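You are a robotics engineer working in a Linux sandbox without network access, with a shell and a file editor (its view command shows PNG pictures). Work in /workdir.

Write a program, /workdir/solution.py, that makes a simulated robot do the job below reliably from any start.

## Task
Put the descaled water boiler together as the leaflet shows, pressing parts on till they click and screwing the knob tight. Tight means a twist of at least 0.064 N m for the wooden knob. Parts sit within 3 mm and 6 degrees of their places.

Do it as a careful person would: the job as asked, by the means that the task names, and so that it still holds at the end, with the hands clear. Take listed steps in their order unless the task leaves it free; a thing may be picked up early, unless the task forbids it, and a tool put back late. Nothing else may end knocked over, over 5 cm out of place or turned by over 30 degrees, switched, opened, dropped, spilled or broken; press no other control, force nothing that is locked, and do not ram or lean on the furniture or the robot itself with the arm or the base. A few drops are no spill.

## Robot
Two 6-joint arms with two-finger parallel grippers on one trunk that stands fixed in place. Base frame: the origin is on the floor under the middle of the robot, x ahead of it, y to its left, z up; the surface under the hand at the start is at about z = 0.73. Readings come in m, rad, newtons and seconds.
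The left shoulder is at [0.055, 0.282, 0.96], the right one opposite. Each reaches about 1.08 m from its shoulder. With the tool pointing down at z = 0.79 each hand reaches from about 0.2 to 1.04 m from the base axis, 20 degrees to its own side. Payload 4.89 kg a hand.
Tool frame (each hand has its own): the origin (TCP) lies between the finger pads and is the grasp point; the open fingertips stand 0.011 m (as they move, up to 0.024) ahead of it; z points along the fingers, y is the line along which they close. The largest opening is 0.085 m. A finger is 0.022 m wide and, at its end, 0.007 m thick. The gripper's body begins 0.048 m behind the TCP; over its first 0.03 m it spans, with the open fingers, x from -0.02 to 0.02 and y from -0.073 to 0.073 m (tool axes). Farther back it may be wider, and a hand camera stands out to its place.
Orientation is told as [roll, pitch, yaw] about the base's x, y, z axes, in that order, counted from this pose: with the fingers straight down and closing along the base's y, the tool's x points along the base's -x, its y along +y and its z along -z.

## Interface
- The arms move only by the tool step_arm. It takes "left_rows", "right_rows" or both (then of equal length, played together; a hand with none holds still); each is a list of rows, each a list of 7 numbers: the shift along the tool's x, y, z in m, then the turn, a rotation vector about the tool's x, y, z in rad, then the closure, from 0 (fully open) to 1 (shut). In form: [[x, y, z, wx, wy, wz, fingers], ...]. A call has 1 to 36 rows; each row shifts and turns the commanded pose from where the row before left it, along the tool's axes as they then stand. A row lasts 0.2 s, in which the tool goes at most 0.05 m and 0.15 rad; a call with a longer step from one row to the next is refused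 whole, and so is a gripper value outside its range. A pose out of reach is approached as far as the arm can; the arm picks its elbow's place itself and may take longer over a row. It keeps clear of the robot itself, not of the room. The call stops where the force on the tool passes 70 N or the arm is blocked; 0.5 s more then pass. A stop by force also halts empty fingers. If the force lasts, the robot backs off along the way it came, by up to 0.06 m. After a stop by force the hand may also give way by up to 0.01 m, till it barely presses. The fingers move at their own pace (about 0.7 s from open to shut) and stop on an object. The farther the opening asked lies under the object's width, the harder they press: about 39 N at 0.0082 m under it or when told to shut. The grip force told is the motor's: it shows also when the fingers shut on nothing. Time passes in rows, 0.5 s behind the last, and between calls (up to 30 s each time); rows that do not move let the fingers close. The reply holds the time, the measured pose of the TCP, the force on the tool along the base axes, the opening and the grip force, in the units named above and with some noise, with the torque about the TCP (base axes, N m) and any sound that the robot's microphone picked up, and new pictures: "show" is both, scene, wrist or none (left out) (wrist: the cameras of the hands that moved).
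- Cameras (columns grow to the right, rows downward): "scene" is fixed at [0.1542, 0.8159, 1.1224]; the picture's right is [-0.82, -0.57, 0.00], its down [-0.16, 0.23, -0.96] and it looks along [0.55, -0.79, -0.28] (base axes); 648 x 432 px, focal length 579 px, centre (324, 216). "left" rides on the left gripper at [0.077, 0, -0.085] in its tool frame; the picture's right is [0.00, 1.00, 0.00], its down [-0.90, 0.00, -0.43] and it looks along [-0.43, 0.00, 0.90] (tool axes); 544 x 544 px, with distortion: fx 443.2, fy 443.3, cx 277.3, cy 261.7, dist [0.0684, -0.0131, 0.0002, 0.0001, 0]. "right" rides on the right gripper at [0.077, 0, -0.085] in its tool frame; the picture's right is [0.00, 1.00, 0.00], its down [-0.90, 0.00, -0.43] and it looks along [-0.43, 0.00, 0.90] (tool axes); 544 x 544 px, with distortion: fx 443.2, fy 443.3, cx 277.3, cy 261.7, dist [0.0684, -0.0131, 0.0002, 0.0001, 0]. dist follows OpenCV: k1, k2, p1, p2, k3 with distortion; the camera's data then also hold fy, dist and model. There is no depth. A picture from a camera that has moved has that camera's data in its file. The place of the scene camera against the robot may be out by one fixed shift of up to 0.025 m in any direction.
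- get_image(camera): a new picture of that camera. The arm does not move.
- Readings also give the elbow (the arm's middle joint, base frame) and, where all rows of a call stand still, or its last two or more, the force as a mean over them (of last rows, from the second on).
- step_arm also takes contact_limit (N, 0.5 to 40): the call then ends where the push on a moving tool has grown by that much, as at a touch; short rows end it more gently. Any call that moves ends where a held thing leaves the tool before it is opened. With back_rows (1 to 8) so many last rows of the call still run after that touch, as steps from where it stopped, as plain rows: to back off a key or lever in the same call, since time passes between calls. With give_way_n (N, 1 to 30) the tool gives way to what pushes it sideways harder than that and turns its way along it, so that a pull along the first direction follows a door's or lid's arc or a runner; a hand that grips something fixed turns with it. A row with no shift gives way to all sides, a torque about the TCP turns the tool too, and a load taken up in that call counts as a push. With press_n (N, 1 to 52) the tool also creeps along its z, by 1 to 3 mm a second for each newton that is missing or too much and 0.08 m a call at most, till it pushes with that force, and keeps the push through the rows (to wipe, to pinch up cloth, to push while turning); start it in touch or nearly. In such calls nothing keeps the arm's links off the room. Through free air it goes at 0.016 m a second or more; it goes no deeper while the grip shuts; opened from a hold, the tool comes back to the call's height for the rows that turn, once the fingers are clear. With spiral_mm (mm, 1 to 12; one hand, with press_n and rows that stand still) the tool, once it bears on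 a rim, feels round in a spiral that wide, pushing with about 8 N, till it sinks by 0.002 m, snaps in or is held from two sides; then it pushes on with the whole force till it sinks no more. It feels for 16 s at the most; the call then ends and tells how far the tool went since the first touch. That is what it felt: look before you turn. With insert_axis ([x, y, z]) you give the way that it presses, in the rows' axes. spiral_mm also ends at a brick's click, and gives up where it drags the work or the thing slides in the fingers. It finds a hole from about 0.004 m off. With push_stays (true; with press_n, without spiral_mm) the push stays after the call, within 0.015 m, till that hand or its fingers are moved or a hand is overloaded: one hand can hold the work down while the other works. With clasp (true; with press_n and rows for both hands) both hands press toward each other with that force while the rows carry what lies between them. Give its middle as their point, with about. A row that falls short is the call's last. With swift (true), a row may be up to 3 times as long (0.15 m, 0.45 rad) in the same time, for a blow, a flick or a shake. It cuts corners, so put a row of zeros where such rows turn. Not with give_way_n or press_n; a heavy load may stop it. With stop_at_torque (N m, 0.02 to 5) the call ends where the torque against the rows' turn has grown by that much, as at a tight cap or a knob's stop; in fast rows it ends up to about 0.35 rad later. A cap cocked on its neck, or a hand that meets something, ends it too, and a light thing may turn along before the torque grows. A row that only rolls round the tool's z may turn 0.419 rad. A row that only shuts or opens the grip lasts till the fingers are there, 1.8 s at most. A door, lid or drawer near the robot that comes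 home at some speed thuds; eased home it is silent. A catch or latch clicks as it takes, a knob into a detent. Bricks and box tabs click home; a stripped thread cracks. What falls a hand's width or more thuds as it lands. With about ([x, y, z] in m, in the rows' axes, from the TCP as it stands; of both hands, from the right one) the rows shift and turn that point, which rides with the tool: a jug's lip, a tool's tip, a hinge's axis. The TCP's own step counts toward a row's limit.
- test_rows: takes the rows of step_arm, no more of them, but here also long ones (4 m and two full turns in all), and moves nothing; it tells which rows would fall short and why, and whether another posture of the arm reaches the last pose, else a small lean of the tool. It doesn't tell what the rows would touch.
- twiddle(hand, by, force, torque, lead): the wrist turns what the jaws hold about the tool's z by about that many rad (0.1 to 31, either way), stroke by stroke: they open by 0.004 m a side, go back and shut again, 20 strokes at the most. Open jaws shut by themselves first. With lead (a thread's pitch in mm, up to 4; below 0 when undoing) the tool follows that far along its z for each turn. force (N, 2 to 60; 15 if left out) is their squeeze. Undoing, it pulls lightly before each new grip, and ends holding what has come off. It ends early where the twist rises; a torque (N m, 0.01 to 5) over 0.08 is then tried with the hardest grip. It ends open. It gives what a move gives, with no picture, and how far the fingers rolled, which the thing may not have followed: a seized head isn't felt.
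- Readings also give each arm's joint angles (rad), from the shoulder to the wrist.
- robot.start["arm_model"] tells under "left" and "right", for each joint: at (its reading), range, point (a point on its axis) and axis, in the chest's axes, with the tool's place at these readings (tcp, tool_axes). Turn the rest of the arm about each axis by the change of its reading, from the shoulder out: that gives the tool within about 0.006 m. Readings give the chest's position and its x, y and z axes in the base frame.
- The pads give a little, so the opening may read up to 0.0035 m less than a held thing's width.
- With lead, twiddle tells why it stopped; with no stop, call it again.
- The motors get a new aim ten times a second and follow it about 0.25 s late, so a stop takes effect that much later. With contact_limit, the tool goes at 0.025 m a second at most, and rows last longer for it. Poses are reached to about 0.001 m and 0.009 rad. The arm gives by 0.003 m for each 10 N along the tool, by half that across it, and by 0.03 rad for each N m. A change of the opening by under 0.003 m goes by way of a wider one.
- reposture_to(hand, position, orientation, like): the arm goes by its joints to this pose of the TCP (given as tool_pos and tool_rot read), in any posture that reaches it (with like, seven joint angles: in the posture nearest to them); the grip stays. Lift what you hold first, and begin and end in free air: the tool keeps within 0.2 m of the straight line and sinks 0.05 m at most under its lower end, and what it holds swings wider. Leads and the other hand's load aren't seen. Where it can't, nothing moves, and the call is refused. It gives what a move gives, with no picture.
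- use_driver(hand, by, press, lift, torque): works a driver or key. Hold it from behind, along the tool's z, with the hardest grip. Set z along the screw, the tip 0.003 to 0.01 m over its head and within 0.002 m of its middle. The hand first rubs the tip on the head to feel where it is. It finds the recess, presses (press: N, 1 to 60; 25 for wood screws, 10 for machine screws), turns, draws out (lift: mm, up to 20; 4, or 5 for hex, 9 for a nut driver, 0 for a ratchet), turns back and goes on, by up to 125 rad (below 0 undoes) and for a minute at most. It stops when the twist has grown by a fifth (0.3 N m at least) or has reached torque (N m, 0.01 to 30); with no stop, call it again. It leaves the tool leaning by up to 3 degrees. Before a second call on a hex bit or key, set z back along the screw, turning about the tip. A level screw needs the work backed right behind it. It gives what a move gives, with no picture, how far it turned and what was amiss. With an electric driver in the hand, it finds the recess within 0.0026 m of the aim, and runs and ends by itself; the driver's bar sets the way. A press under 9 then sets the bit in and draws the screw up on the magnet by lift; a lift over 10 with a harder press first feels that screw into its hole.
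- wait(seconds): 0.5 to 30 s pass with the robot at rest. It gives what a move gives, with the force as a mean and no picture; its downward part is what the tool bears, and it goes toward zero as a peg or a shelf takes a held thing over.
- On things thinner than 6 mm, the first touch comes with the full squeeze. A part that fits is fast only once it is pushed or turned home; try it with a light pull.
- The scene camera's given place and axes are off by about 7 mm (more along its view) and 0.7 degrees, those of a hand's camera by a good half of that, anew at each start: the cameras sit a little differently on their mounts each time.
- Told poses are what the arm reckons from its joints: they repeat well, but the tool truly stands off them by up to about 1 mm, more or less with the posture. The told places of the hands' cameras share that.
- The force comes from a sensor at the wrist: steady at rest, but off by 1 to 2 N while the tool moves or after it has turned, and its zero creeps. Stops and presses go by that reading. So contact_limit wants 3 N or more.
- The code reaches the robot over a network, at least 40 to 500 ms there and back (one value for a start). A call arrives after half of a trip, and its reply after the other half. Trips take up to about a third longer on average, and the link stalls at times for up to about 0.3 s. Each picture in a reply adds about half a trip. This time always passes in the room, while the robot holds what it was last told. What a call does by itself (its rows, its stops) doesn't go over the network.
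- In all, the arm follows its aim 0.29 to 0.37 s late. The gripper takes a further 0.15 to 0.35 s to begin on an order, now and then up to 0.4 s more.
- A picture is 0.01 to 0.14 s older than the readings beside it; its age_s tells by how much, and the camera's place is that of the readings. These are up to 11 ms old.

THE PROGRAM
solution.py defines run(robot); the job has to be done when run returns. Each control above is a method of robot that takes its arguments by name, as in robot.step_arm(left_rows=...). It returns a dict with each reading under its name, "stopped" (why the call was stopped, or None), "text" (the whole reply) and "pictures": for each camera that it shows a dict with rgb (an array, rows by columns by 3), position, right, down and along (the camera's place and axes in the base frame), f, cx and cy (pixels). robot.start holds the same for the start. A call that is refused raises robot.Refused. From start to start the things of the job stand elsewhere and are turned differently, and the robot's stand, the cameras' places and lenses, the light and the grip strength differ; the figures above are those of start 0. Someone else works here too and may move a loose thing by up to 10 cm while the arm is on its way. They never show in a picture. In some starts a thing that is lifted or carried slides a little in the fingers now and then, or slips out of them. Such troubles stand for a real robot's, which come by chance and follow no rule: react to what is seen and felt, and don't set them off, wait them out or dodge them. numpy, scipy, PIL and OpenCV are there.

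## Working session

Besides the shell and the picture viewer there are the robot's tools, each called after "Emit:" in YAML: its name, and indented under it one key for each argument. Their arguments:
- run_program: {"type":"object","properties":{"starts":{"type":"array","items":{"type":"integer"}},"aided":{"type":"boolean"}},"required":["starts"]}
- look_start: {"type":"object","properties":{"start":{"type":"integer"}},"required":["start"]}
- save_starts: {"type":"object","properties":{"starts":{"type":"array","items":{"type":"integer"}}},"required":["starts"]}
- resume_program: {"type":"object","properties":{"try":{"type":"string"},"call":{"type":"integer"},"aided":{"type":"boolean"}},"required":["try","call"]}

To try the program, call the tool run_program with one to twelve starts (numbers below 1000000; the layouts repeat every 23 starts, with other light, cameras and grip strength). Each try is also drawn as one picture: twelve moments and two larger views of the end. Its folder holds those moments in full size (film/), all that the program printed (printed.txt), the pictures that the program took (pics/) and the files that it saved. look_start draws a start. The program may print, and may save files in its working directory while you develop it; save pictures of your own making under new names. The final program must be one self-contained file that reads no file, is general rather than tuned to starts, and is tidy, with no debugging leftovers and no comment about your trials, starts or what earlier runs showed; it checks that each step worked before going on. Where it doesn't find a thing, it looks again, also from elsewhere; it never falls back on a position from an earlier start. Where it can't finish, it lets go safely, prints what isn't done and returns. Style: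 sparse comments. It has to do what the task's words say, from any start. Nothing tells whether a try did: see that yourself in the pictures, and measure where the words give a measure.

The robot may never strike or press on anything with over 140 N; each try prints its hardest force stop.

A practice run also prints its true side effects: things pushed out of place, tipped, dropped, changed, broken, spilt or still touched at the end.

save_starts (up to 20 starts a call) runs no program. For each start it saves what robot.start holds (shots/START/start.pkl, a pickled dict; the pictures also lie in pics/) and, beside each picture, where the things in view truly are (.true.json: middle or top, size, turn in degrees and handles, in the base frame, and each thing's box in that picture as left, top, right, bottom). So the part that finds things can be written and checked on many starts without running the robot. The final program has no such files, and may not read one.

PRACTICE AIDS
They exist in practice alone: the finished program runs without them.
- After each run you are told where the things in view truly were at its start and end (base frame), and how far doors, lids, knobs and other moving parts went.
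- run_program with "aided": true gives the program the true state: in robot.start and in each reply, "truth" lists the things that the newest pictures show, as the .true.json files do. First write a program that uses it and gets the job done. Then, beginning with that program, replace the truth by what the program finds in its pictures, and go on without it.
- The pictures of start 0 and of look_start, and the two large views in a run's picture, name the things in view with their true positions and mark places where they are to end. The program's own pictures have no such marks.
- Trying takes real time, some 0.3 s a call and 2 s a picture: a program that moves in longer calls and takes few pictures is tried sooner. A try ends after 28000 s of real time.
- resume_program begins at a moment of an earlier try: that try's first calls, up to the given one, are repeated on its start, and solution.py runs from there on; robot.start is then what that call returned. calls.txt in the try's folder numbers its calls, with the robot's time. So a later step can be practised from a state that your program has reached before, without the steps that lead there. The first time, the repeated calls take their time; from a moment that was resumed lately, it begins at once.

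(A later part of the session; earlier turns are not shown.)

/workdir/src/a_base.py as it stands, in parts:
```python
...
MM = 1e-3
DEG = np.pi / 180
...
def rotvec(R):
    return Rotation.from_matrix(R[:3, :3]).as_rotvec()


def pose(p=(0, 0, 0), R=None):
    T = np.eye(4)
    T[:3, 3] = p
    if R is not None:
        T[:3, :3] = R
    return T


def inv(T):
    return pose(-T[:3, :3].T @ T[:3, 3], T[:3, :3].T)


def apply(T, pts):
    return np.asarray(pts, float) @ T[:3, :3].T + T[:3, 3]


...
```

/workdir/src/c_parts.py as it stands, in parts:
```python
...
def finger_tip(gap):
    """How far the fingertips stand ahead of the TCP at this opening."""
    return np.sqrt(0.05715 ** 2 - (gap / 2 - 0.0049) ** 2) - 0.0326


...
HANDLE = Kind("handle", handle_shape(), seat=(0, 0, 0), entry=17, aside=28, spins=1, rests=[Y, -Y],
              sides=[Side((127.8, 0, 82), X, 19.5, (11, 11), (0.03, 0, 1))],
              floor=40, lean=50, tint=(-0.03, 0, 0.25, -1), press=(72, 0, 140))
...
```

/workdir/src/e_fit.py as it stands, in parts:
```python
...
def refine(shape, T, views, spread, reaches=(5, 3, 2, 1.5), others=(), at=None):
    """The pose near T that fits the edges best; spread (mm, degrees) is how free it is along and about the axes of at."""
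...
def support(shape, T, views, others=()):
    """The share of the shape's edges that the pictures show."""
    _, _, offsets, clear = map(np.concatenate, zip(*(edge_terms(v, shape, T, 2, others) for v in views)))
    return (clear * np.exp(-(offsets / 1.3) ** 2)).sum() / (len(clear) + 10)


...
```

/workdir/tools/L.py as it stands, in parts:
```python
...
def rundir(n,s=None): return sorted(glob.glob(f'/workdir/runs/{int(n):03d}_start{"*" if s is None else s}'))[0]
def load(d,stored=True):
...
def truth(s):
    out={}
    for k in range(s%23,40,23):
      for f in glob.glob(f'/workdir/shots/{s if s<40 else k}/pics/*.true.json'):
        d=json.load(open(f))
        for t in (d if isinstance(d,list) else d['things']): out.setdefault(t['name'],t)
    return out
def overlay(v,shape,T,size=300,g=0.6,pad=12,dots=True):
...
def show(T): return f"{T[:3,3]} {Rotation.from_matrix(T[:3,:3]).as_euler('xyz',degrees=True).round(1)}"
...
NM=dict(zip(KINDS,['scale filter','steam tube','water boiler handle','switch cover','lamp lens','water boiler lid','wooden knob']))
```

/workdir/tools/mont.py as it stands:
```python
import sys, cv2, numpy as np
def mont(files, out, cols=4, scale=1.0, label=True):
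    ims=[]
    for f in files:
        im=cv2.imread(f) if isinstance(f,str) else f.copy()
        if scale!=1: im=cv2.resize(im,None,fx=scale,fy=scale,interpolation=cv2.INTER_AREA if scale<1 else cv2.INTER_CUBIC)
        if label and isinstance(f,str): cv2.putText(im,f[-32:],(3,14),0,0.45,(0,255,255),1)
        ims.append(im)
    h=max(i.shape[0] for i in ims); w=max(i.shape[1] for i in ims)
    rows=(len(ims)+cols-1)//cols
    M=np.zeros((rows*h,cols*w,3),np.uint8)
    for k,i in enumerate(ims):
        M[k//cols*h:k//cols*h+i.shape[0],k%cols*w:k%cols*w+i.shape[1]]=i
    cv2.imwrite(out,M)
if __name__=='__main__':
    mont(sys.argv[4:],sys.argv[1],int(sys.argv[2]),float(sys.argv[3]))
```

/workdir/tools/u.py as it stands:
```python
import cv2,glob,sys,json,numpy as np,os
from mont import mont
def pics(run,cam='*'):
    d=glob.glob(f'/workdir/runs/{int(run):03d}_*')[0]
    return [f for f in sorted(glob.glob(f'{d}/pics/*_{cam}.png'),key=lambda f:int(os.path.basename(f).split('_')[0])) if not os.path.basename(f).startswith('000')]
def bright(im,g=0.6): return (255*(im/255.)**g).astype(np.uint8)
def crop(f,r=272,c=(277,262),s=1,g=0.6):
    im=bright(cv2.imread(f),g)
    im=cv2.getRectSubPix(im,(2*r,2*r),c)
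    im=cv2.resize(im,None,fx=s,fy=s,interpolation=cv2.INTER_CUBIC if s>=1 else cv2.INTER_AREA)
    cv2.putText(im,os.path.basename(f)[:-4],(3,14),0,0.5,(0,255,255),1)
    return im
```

View /workdir/v/a.png

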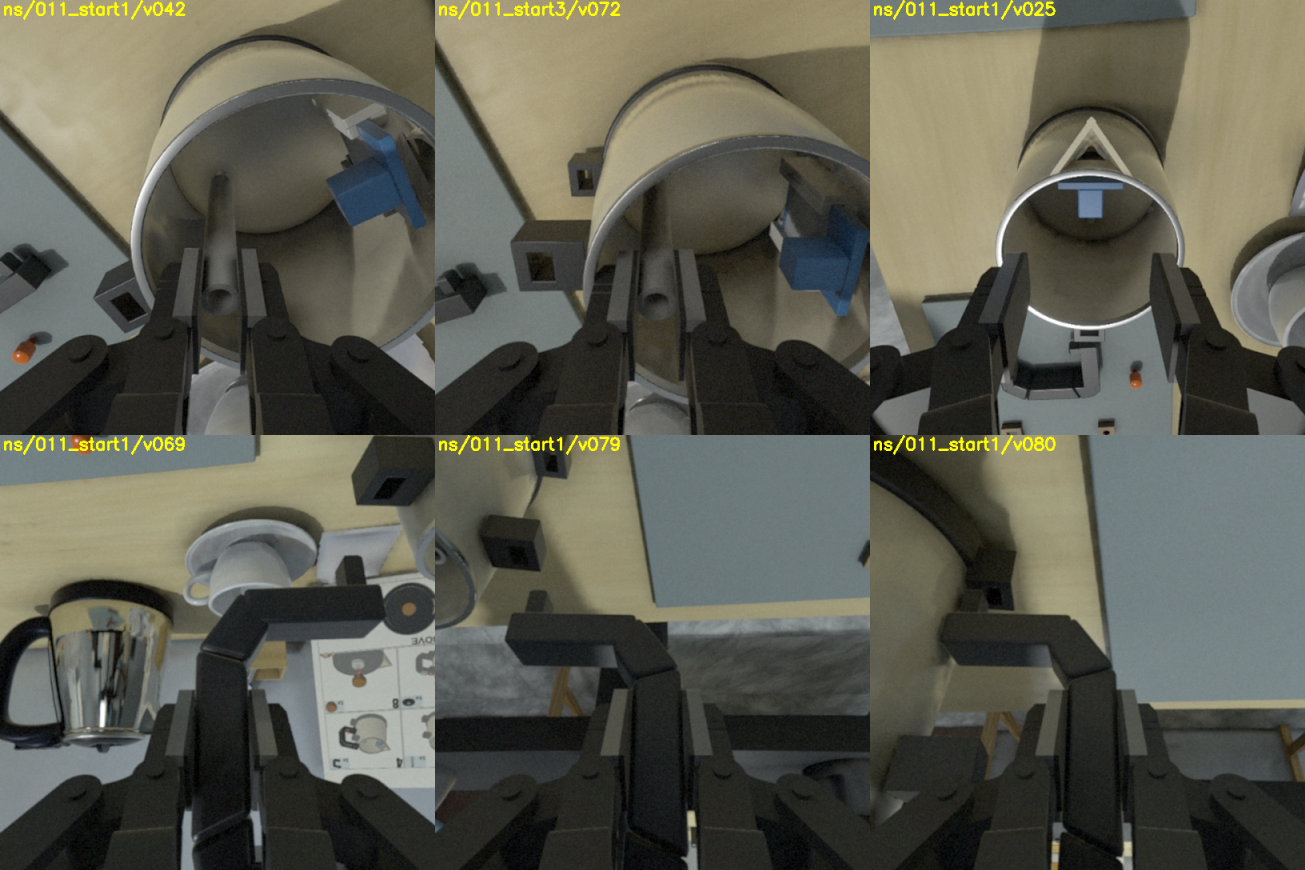

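```bash
cd /workdir/tools && cat > t7.py <<'E'
from L import *
ims=[]
for s,ns in ((1,(69,79,80)),(3,None),(0,None)):
    d=rundir(11,s); V=load(d); K=pickle.load(open(d+'/kept.pk','rb'))
    K=[k for k in K if k[1]=='handle' and V[k[0]].gap<0.022 and k[2][2,2]>0.9]
    for n,name,T,off in K[:3]:
        v=V[n]
        at=v.tool@pose((0,0,finger_tip(v.gap)-8*MM))
        U=refine(HANDLE.shape,T,[v],(2,0.3,2,0.3,5,0.3),(12,8,5,3,2,1.5),at=at)
        D=inv(at)@U@inv(T)@at; t=v.truth.get(NM[HANDLE])
        print(s,n,round(support(HANDLE.shape,T,[v]),2),round(support(HANDLE.shape,U,[v]),2),(D[:3,3]/MM).round(1),(rotvec(D)/DEG).round(1),show(U),t and (((apply(U,HANDLE.shape.middle)-t['centre'])/MM).round(1),t['tilt'],t['yaw']))
        ims.append(overlay(v,HANDLE.shape,U,450,0.45))
mont(ims,'/workdir/v/a.png',3,1)
E
python3 t7.py
```

```text
1 69 0.47 0.49 [-0.7 -0.   0.9] [ 0.   2.1 -0.1] [0.6527 0.0062 0.8722] [ -3.1  -0.1 -94.1] (array([ 1.6, -0.7,  0.8]), 1, -94.0)
1 79 0.36 0.46 [-2.   0.1  0.4] [0.  2.5 0. ] [0.6553 0.0067 0.874 ] [  3.5   0.3 -94.1] (array([ 0.4, -1. ,  1.9]), 5, -94.0)
1 80 0.37 0.5 [-1.8 -0.1  1.1] [-0.   4.9  0.1] [0.6605 0.0327 0.7518] [  5.5  -0.2 -94.3] (array([-0.3, -0.1,  0.4]), 4, -94.0)
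3 102 0.48 0.5 [-2.1  0.1  4. ] [ 0.2  4.3 -0. ] [0.7281 0.0905 0.8705] [  -4.5   -0.2 -111.2] (array([-0.2, -0.6,  1.1]), 3, -111.0)
3 103 0.52 0.52 [-1.9  0.2  3.9] [0.1 3.7 0. ] [0.7375 0.1161 0.7484] [  -3.7   -0.1 -110.7] (array([-0.2, -0.9,  1. ]), 2, -111.0)
0 70 0.44 0.5 [-0.8  0.1  1.2] [ 0.1  2.3 -0.1] [ 0.6322 -0.0155  0.8735] [ -3.4   0.1 -88.5] (array([ 2.3, -0.3,  0.8]), 0, -89.0)
0 80 0.42 0.46 [-1.2  0.2  1.9] [ 0.1  2.9 -0.1] [ 0.6311 -0.0164  0.8733] [ -3.9   0.  -88.2] (array([ 2.4, -0.1,  0.6]), 1, -89.0)
```

View /workdir/v/a.png

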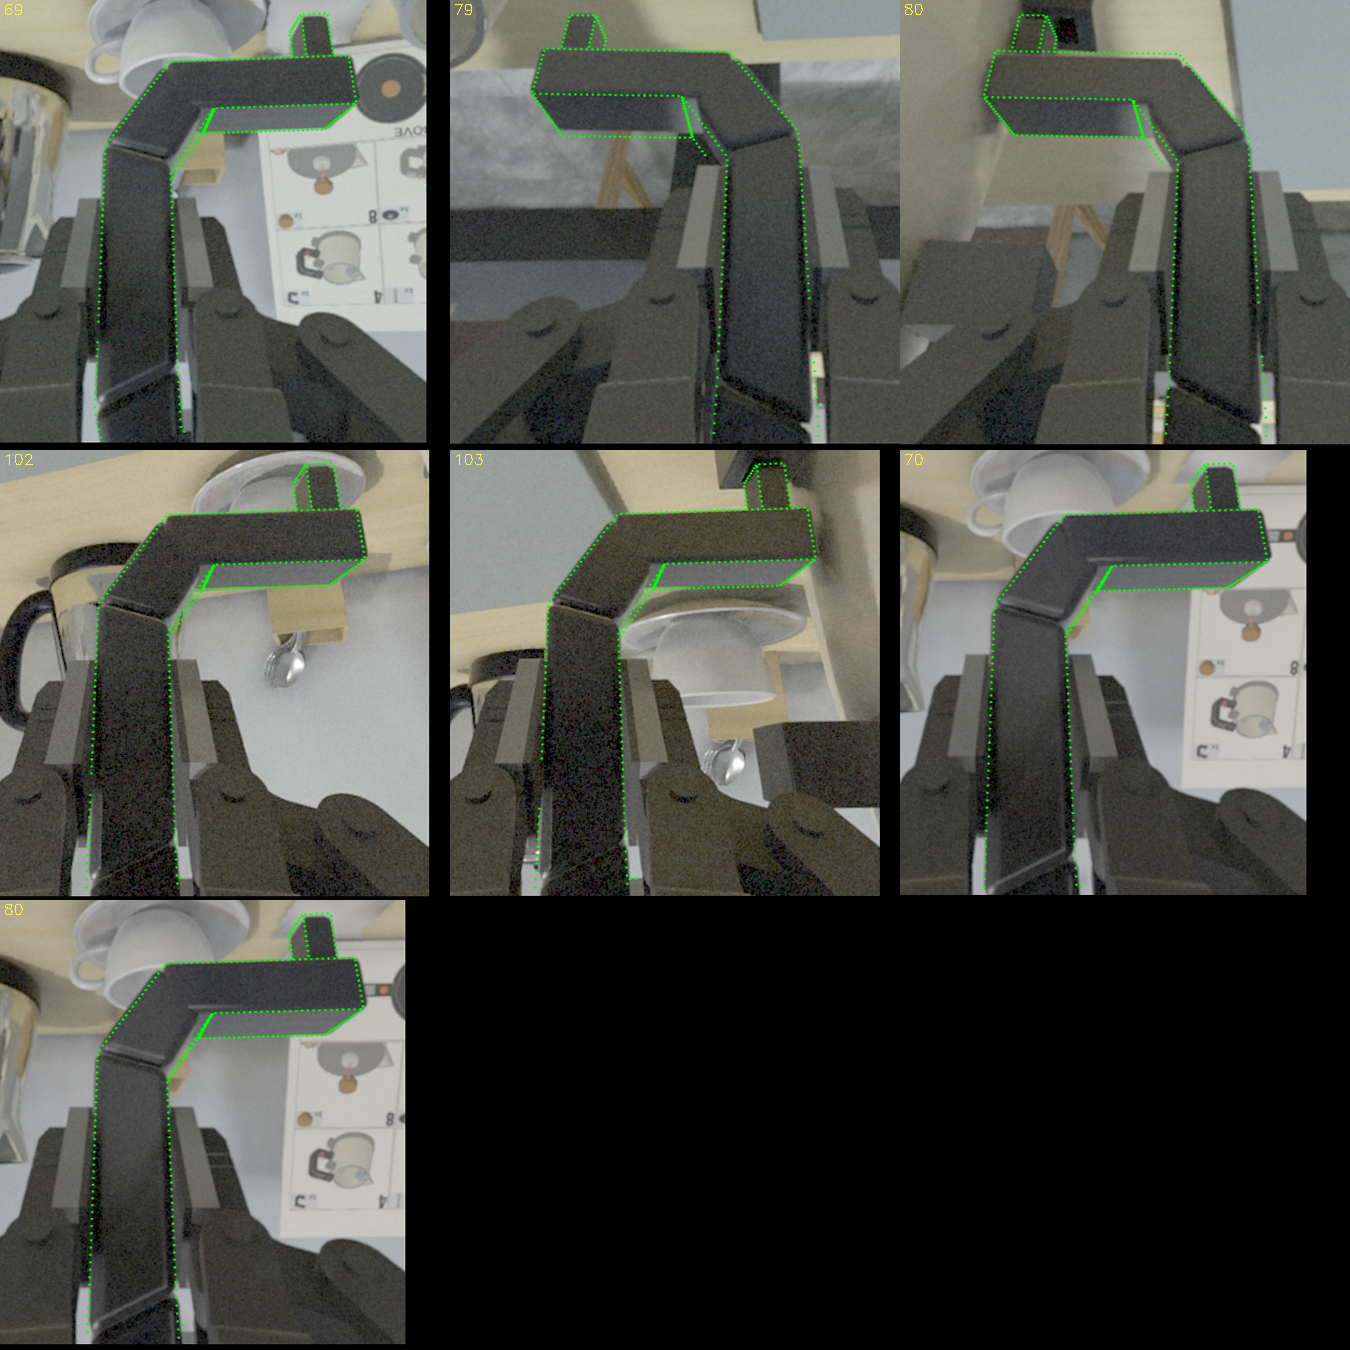

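```bash
cd /workdir && for s in 0 1 3; do echo == $s; grep -n -B7 -A1 "left the tool" runs/011_start$s/log.txt | grep -v " spot " | cut -c1-170; done | head -90
```

```text
== 0
243-363 direct handle 1.86
244-363 plan ('right', array([128.1, -13.3,  92.5]), array([-0.02,  0.71, -0.71]), array([-0.69,  0.03, -0.72]), array([-0.72,  0.04,  0.69]))
245-371    mv r 23  [ 0.592  -0.2173  0.7919] err [-0.1 -0.9 -0.9] 5 F [-3.  1.  4.] gap 27.9  
246-371 hover 66 0.5 [0.7 0.4]
247-373    mv r 2 5 [ 0.5921 -0.2168  0.7627] err [ 0.2 -0.2 -0.1] 5 F [ 1. -1.  2.] gap 27.9  
248-374    mv r 1  [ 0.5922 -0.2168  0.7632] err [ 0.2 -0.1  0.5] 2 F [-1. -0.  2.] gap 19.6  
249-376    mv r 3  [ 0.592  -0.217   0.7978] err [-0.1 -0.3 -0.1] 2 F [ 0. -0. -1.] gap 19.2  
250:377    mv r 14  [ 0.5948 -0.2176  0.7984] err [ -29.4  -73.3 -166.7] 1534 F [ 1. -1. -1.] gap 0.0 row 3 (right hand): the held thing left the tool; the commanded  
251:377 TROUBLE the right hand was stopped on its way: stopped in row 3 (right hand): the held thing left the tool; the commanded pose is now the measured one
252-378    mv r 1  [ 0.5936 -0.2162  0.7987] err [-1.2  1.4  0.3] 3 F [-0.  0.  0.] gap 10.0  
--
317-490 direct switch cover 0.28
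318-490 plan ('right', array([ 0. ,  0. , 32.4]), array([ 0.,  0., -1.]), array([ 0.03,  0.04, -1.  ]), array([-0.98, -0.19, -0.04]))
319-497    mv r 18  [ 0.6173 -0.3747  0.8   ] err [0.4 0.2 0.4] 5 F [-4.  1.  4.] gap 35.6  
320-497 hover 83 0.57 [0.7 0.2]
321-499    mv r 2 5 [ 0.6175 -0.3748  0.7695] err [-0.2 -0.1 -0.1] 5 F [ 0. -0.  1.] gap 35.6  
322-500    mv r 1  [ 0.6175 -0.3748  0.7697] err [-0.1 -0.   0.1] 6 F [0. 0. 2.] gap 27.6  
323-502    mv r 3  [ 0.6173 -0.3747  0.8048] err [-0.3  0.1  0.2] 4 F [-0.  0. -0.] gap 27.6  
324:506    mv r 13  [ 0.6359 -0.0921  0.9324] err [-0.5  0.7 -0.7] 4 F [ 1. -1.  0.] gap 0.0 row 13 (right hand): the held thing left the tool; the commanded thud
325:506 TROUBLE the right hand was stopped on its way: stopped in row 13 (right hand): the held thing left the tool; the commanded pose is now the measured one
326-507    mv r 1  [ 0.6359 -0.0921  0.9324] err [-0.3  0.3 -0.5] 2 F [ 1. -1.  0.] gap 10.0  
== 1
== 3
```

```bash
cd /workdir && grep -v " spot " runs/011_start3/log.txt | awk '$1>=1070 && $1<=1330' | cut -c1-190 | head -60;  grep -v " spot " runs/011_start1/log.txt | grep -A22 "direct lid" | grep -v " mv " | cut -c1-170 | head -20
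```

```text
1080    mv r 11  [ 0.4002 -0.5398  1.0804] err [0.2 0.2 0.4] 5 F [0. 0. 0.] gap 85.1  
1083    mv l 12  [0.7639 0.2994 0.8708] err [-0.5 -0.6  0.4] 3 F [-0. -2.  2.] gap 85.1  
1087    mv l 17  [0.7639 0.2998 0.8709] err [-0.5 -0.2  0.5] 4 F [ 1. -2.  2.] gap 85.1  
1087 close lid 194 [(0.77, 1.0)] 1 [0.765  0.2999 0.7378] -0.1 TRUTH [ 0.  -0.2  0.1] tilt 0.2/0
1087 direct lid 0.49
1087 plan ('left', array([ 0. ,  0. , 43.3]), array([ 0.,  0., -1.]), array([-0.,  0., -1.]), array([-1.,  0.,  0.]))
1093    mv l 19  [0.7651 0.299  0.8106] err [ 0.1 -0.7 -0.6] 5 F [ 0. -1.  1.] gap 36.7  
1093 hover 196 0.68 [-0.1 -0.1]
1095    mv l 2 5 [0.7646 0.2997 0.7811] err [-0.3  0.1 -0.1] 7 F [-0. -0.  0.] gap 36.7  
1097    mv l 1  [0.7646 0.2997 0.7811] err [-0.2  0.1 -0. ] 3 F [-0. -0.  0.] gap 27.6  
1098    mv l 3  [0.7648 0.2995 0.8167] err [ 0.1 -0.2  0.6] 3 F [-1.  0. -1.] gap 27.6  
1101    mv l 10  [0.738  0.1147 0.9425] err [-0.5 -0.6 -0.6] 5 F [-0.  0. -1.] gap 27.6  
1101 in hand 197 0.63 [-0.1 -0.   0.3] [ 0. -0.  0.] TRUTH [ 0.5 -0.5 -0.8] tilt 0.3/0
1101 body 197 0.54 [ 0.4 -0.1] -0.1
1103    mv l 2 4 [0.7382 0.1153 0.9169] err [-0.6 -0.  -0.5] 5 F [ 0. -0. -0.] gap 27.6  
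1103 in hand 198 0.61 [-0. -0.  0.] [-0. -0.  0.] TRUTH [-0.3  0.1 -0.4] tilt 0.3/0
1103 body 198 0.52 [0.2 0.6] -0.0
1104    mv l 1  [0.7387 0.1161 0.916 ] err [-0.3  0.2  0. ] 5 F [ 1.  0. -1.] gap 27.6  
1107    mv l 11 3 [0.7388 0.1158 0.9078] err [-0.2 -0.1  0.3] 9 F [-0.  0.  0.] gap 27.6  
1107 probe 0 0 over 1.3 low 1.0 [-0.2 -0.1] 
1109    mv l 6 10 [0.7389 0.1156 0.9077] err [-0.  -0.3  7.2] 2 F [-0. -1.  1.] gap 27.6 row 6 (left hand): the force on the tool changed by as much as w 
1109 push 10 1.2 
1112    mv l 13 22 [0.7391 0.1157 0.9064] err [ 0.2 -0.1 13.1] 2 F [-2.  0.  1.] gap 27.6 row 13 (left hand): the force on the tool changed by as much as  snap
1112 push 22 -0.1 snap
1114    mv l 1  [0.7388 0.1156 0.9055] err [-0.2 -0.1 -0.9] 1 F [-0. -0.  0.] gap 37.1  
1116    mv l 3  [0.7396 0.1159 0.9409] err [ 0.5  0.3 -0.1] 1 F [-0. -0. -1.] gap 37.1  
1119    mv l 13  [0.6853 0.4511 0.8178] err [-0.9  0.5  1. ] 4 F [ 0. -0.  0.] gap 85.1  
1124    mv l 17  [0.686  0.4512 0.8177] err [-0.2  0.6  0.9] 5 F [ 0. -2.  1.] gap 85.1  
1124 close knob 199 [(0.75, 1.0), (0.36, -0.0), (0.33, -0.1), (0.3, -1.0), (0.29, 0.0)] 1 [0.6869 0.4506 0.7376] [-159.8    2.8  159.8] TRUTH [ 0.3  0.5 -0.2] tilt 2.8/0
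1124 direct knob 0.13
1124 plan ('left', array([ 0. ,  0. , 32.9]), array([ 0.,  0., -1.]), array([ 0.05,  0.02, -1.  ]), array([-0.87, -0.5 , -0.05]))
1129    mv l 13  [0.6852 0.4503 0.8002] err [-0.2  0.2 -0.2] 1 F [ 0. -0.  1.] gap 38.5  
1129 hover 201 0.7 [-0.1  0.1]
1131    mv l 2 5 [0.6855 0.4506 0.7712] err [0.3 0.4 0.8] 1 F [-0. -1.  0.] gap 38.5  
1132    mv l 1  [0.6854 0.4506 0.7711] err [0.1 0.2 0.4] 1 F [ 0. -0. -0.] gap 29.7  
1134    mv l 3  [0.6856 0.4505 0.806 ] err [0.2 0.  0.1] 2 F [-0. -0. -1.] gap 29.7  
1137    mv l 14  [0.7385 0.115  0.9626] err [-1.3 -0.6 -0.8] 6 F [-0.  1. -1.] gap 29.0  
1137 in hand 202 0.49 [0.  0.  0.7] [ 0.  -0.1  0. ] TRUTH [ 0.   0.3 -0.3] tilt 0.3/3
1137 body 202 0.62 [-0.  -0.1] -0.0
1139    mv l 2 4 [0.7388 0.1149 0.9377] err [-1.  -0.5 -0.4] 4 F [-0. -2.  1.] gap 29.0  
1139 in hand 203 0.45 [ 0.3 -0.1  0.7] [ 0.   0.2 -0. ] TRUTH [0.  0.1 0.1] tilt 0.4/3
1139 body 203 0.57 [-0.  -0.3] 0.0
1140    mv l 1  [0.74   0.115  0.9369] err [-0.  -0.2 -0.4] 6 F [ 0. -1.  1.] gap 29.0  
1142    mv l 13 3 [0.7396 0.1154 0.933 ] err [-0.4  0.2  6.2] 7 F [-2.  2. -0.] gap 29.0 row 7 (left hand): the force on the tool changed by as much as w 
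1142 probe 0 0 over 7.2 low 1.0 [-0.4  0.2] 
1142 twiddle [  2.7223   0.2142 201.9401]  18.151 
1142 twiddle [  3.1223   0.1142 202.0401]  15.708 
1142 twiddle [  3.0223  -0.0858 202.1401] the twist at the wrist rose to the torque asked for 4.119 
1318    mv l 1  [0.7424 0.1152 0.932 ] err [0. 0. 0.] 0 F [-0. -1.  0.] gap 50.4  
1320    mv l 3  [0.7427 0.1148 0.9672] err [-0.1 -0.1  0.2] 0 F [-0. -1. -0.] gap 50.4  
1325    mv l 21  [0.3991 0.5386 1.08  ] err [-0.9 -1.4  0. ] 6 F [ 0. -1. -0.] gap 50.4  
1326    mv r 3  [ 0.4005 -0.5397  1.0805] err [0.5 0.3 0.5] 6 F [ 0. -0.  0.] gap 85.1  
1025 direct lid 0.46
1025 plan ('left', array([ 0. ,  0. , 43.3]), array([ 0.,  0., -1.]), array([-0.01,  0.  , -1.  ]), array([-1.  ,  0.  ,  0.01]))
1029 hover 145 0.73 [0.3 0.3]
1037 in hand 146 0.65 [ 0.2  0.1 -0.1] [ 0.1 -0.4  0. ] TRUTH [ 0.3  1.2 -0.1] tilt 0.2/0
1037 body 146 0.42 [ 2.2 -0.5] 1.0
1037 BODY LOST
1040 in hand 147 0.65 [-0.1  0.1  0. ] [0.1 0.  0. ] TRUTH [0.7 0.4 0.2] tilt 0.2/0
1040 body 147 0.39 [ 2.2 -0.8] 0.1
1040 BODY LOST
1043 probe 0 0 over 7.0 low 1.0 [-0.2 -0.2] 
1046 probe 0.9 0.0 over 6.9 low 1.0 [0.9 0.4] 
```

```bash
cd /workdir && grep -n "rim\|shifted\|turned" dev/e7.py | head -20 | cut -c1-200; python3 -c "
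import pickle; s=pickle.load(open('shots/0/start.pkl','rb')); print(s['arm_model']['right']['range']); print(s['arm_model']['left']['range'])"; grep -n "twiddle" -A2 runs/010_start1/printed.txt | cut -c1-700 | head -14
```

```text
10:    for i in (1, 2, 3, 4, 3, 2, 1, 0): cmd(shifted(P, X * i * 0.0004), f'x{i}')
11:    for i in (1, 2, 3, 4, 3, 2, 1, 0): cmd(shifted(P, Y * i * 0.0004), f'y{i}')
12:    for i in (1, 2, 3, 2, 1, 0): cmd(turned(P, Y * i * 0.003, P[:3, 3]), f'ry{i}')
14:        cmd(shifted(P, d * 0.03), 'out'); cmd(P, f'back from {d}')
16:        cmd(shifted(P, Z * 0.03), 'up')
17:        for k in (0.02, 0.01, 0): cmd(shifted(P, Z * k), f'down {kw}', **dict(kw))
[[-2.96706, 2.96706], [-1.65806, 1.95477], [0.0, 0.0], [0.03491, 2.86234], [-1.15192, 4.76475], [-2.96706, 2.96706], [-3.05433, 3.05433]]
[[-2.96706, 2.96706], [-1.65806, 1.95477], [0.0, 0.0], [0.03491, 2.86234], [-1.15192, 4.76475], [-2.96706, 2.96706], [-3.05433, 3.05433]]
```

```bash
cd /workdir && grep -ln "52.5\|0525" dev/*.py; grep -h -A14 "0525" dev/*.py | cut -c1-200 | head -24; grep -n -A2 "^twiddle" runs/009_start1/printed.txt | cut -c1-900 | tail -5
```

```text
dev/e5.py
        G = B @ pose([0, -0.0525, 0.125 + finger_tip(0.004)], DOWN)
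        go(R, shifted(G, 0.04 * Z), [(BULK, B)])
        if norm(np.subtract(tr(robot, 'water boiler body')['centre'], t['centre'])) < 0.003: break
    R.move(G, contact_limit=6); rep(R, 'down')
    R.fingers(0); rep(R, 'shut')
    for i in range(4): R.move(shifted(R.T, 0.003 * Z), still=3); rep(R, 'lift')
    R.look(); print(tr(robot, 'water boiler body'))
    T0 = R.T
    R.move(*[shifted(turned(T0, Z * 0.1 * i, B[:3, 3]), [-0.009 * i, -0.001 * i, 0]) for i in range(1, 9)], still=2); rep(R, 'turned')
    print(tr(robot, 'water boiler body'))
    R.move(shifted(R.T, -0.012 * Z), still=2); rep(R, 'set')
    R.fingers(0.03); R.move(shifted(R.T, 0.06 * Z)); rep(R)
    print(R.reply['text'])
178-right_tool_rot: [0.0, -0.002, -0.004]
--
192:twiddle over 6.2 side [ 2.6 -1.9] [0.6568 0.0176 0.9311] F [ 0.9 -1.2  3.5] M [ 0.12  0.08 -0.48] gap 0.0421 {'stopped': 'the twist at the wrist rose to the torque asked for', 'stops so far': '9, the hardest at 87 N', 'fingers rolled': 5.288, 'strokes': 4}
193-ight_wrist_force: [-3.2, -1.9, 1.7]
194-right_mean force: [-3.03, -1.74, 1.52]
```

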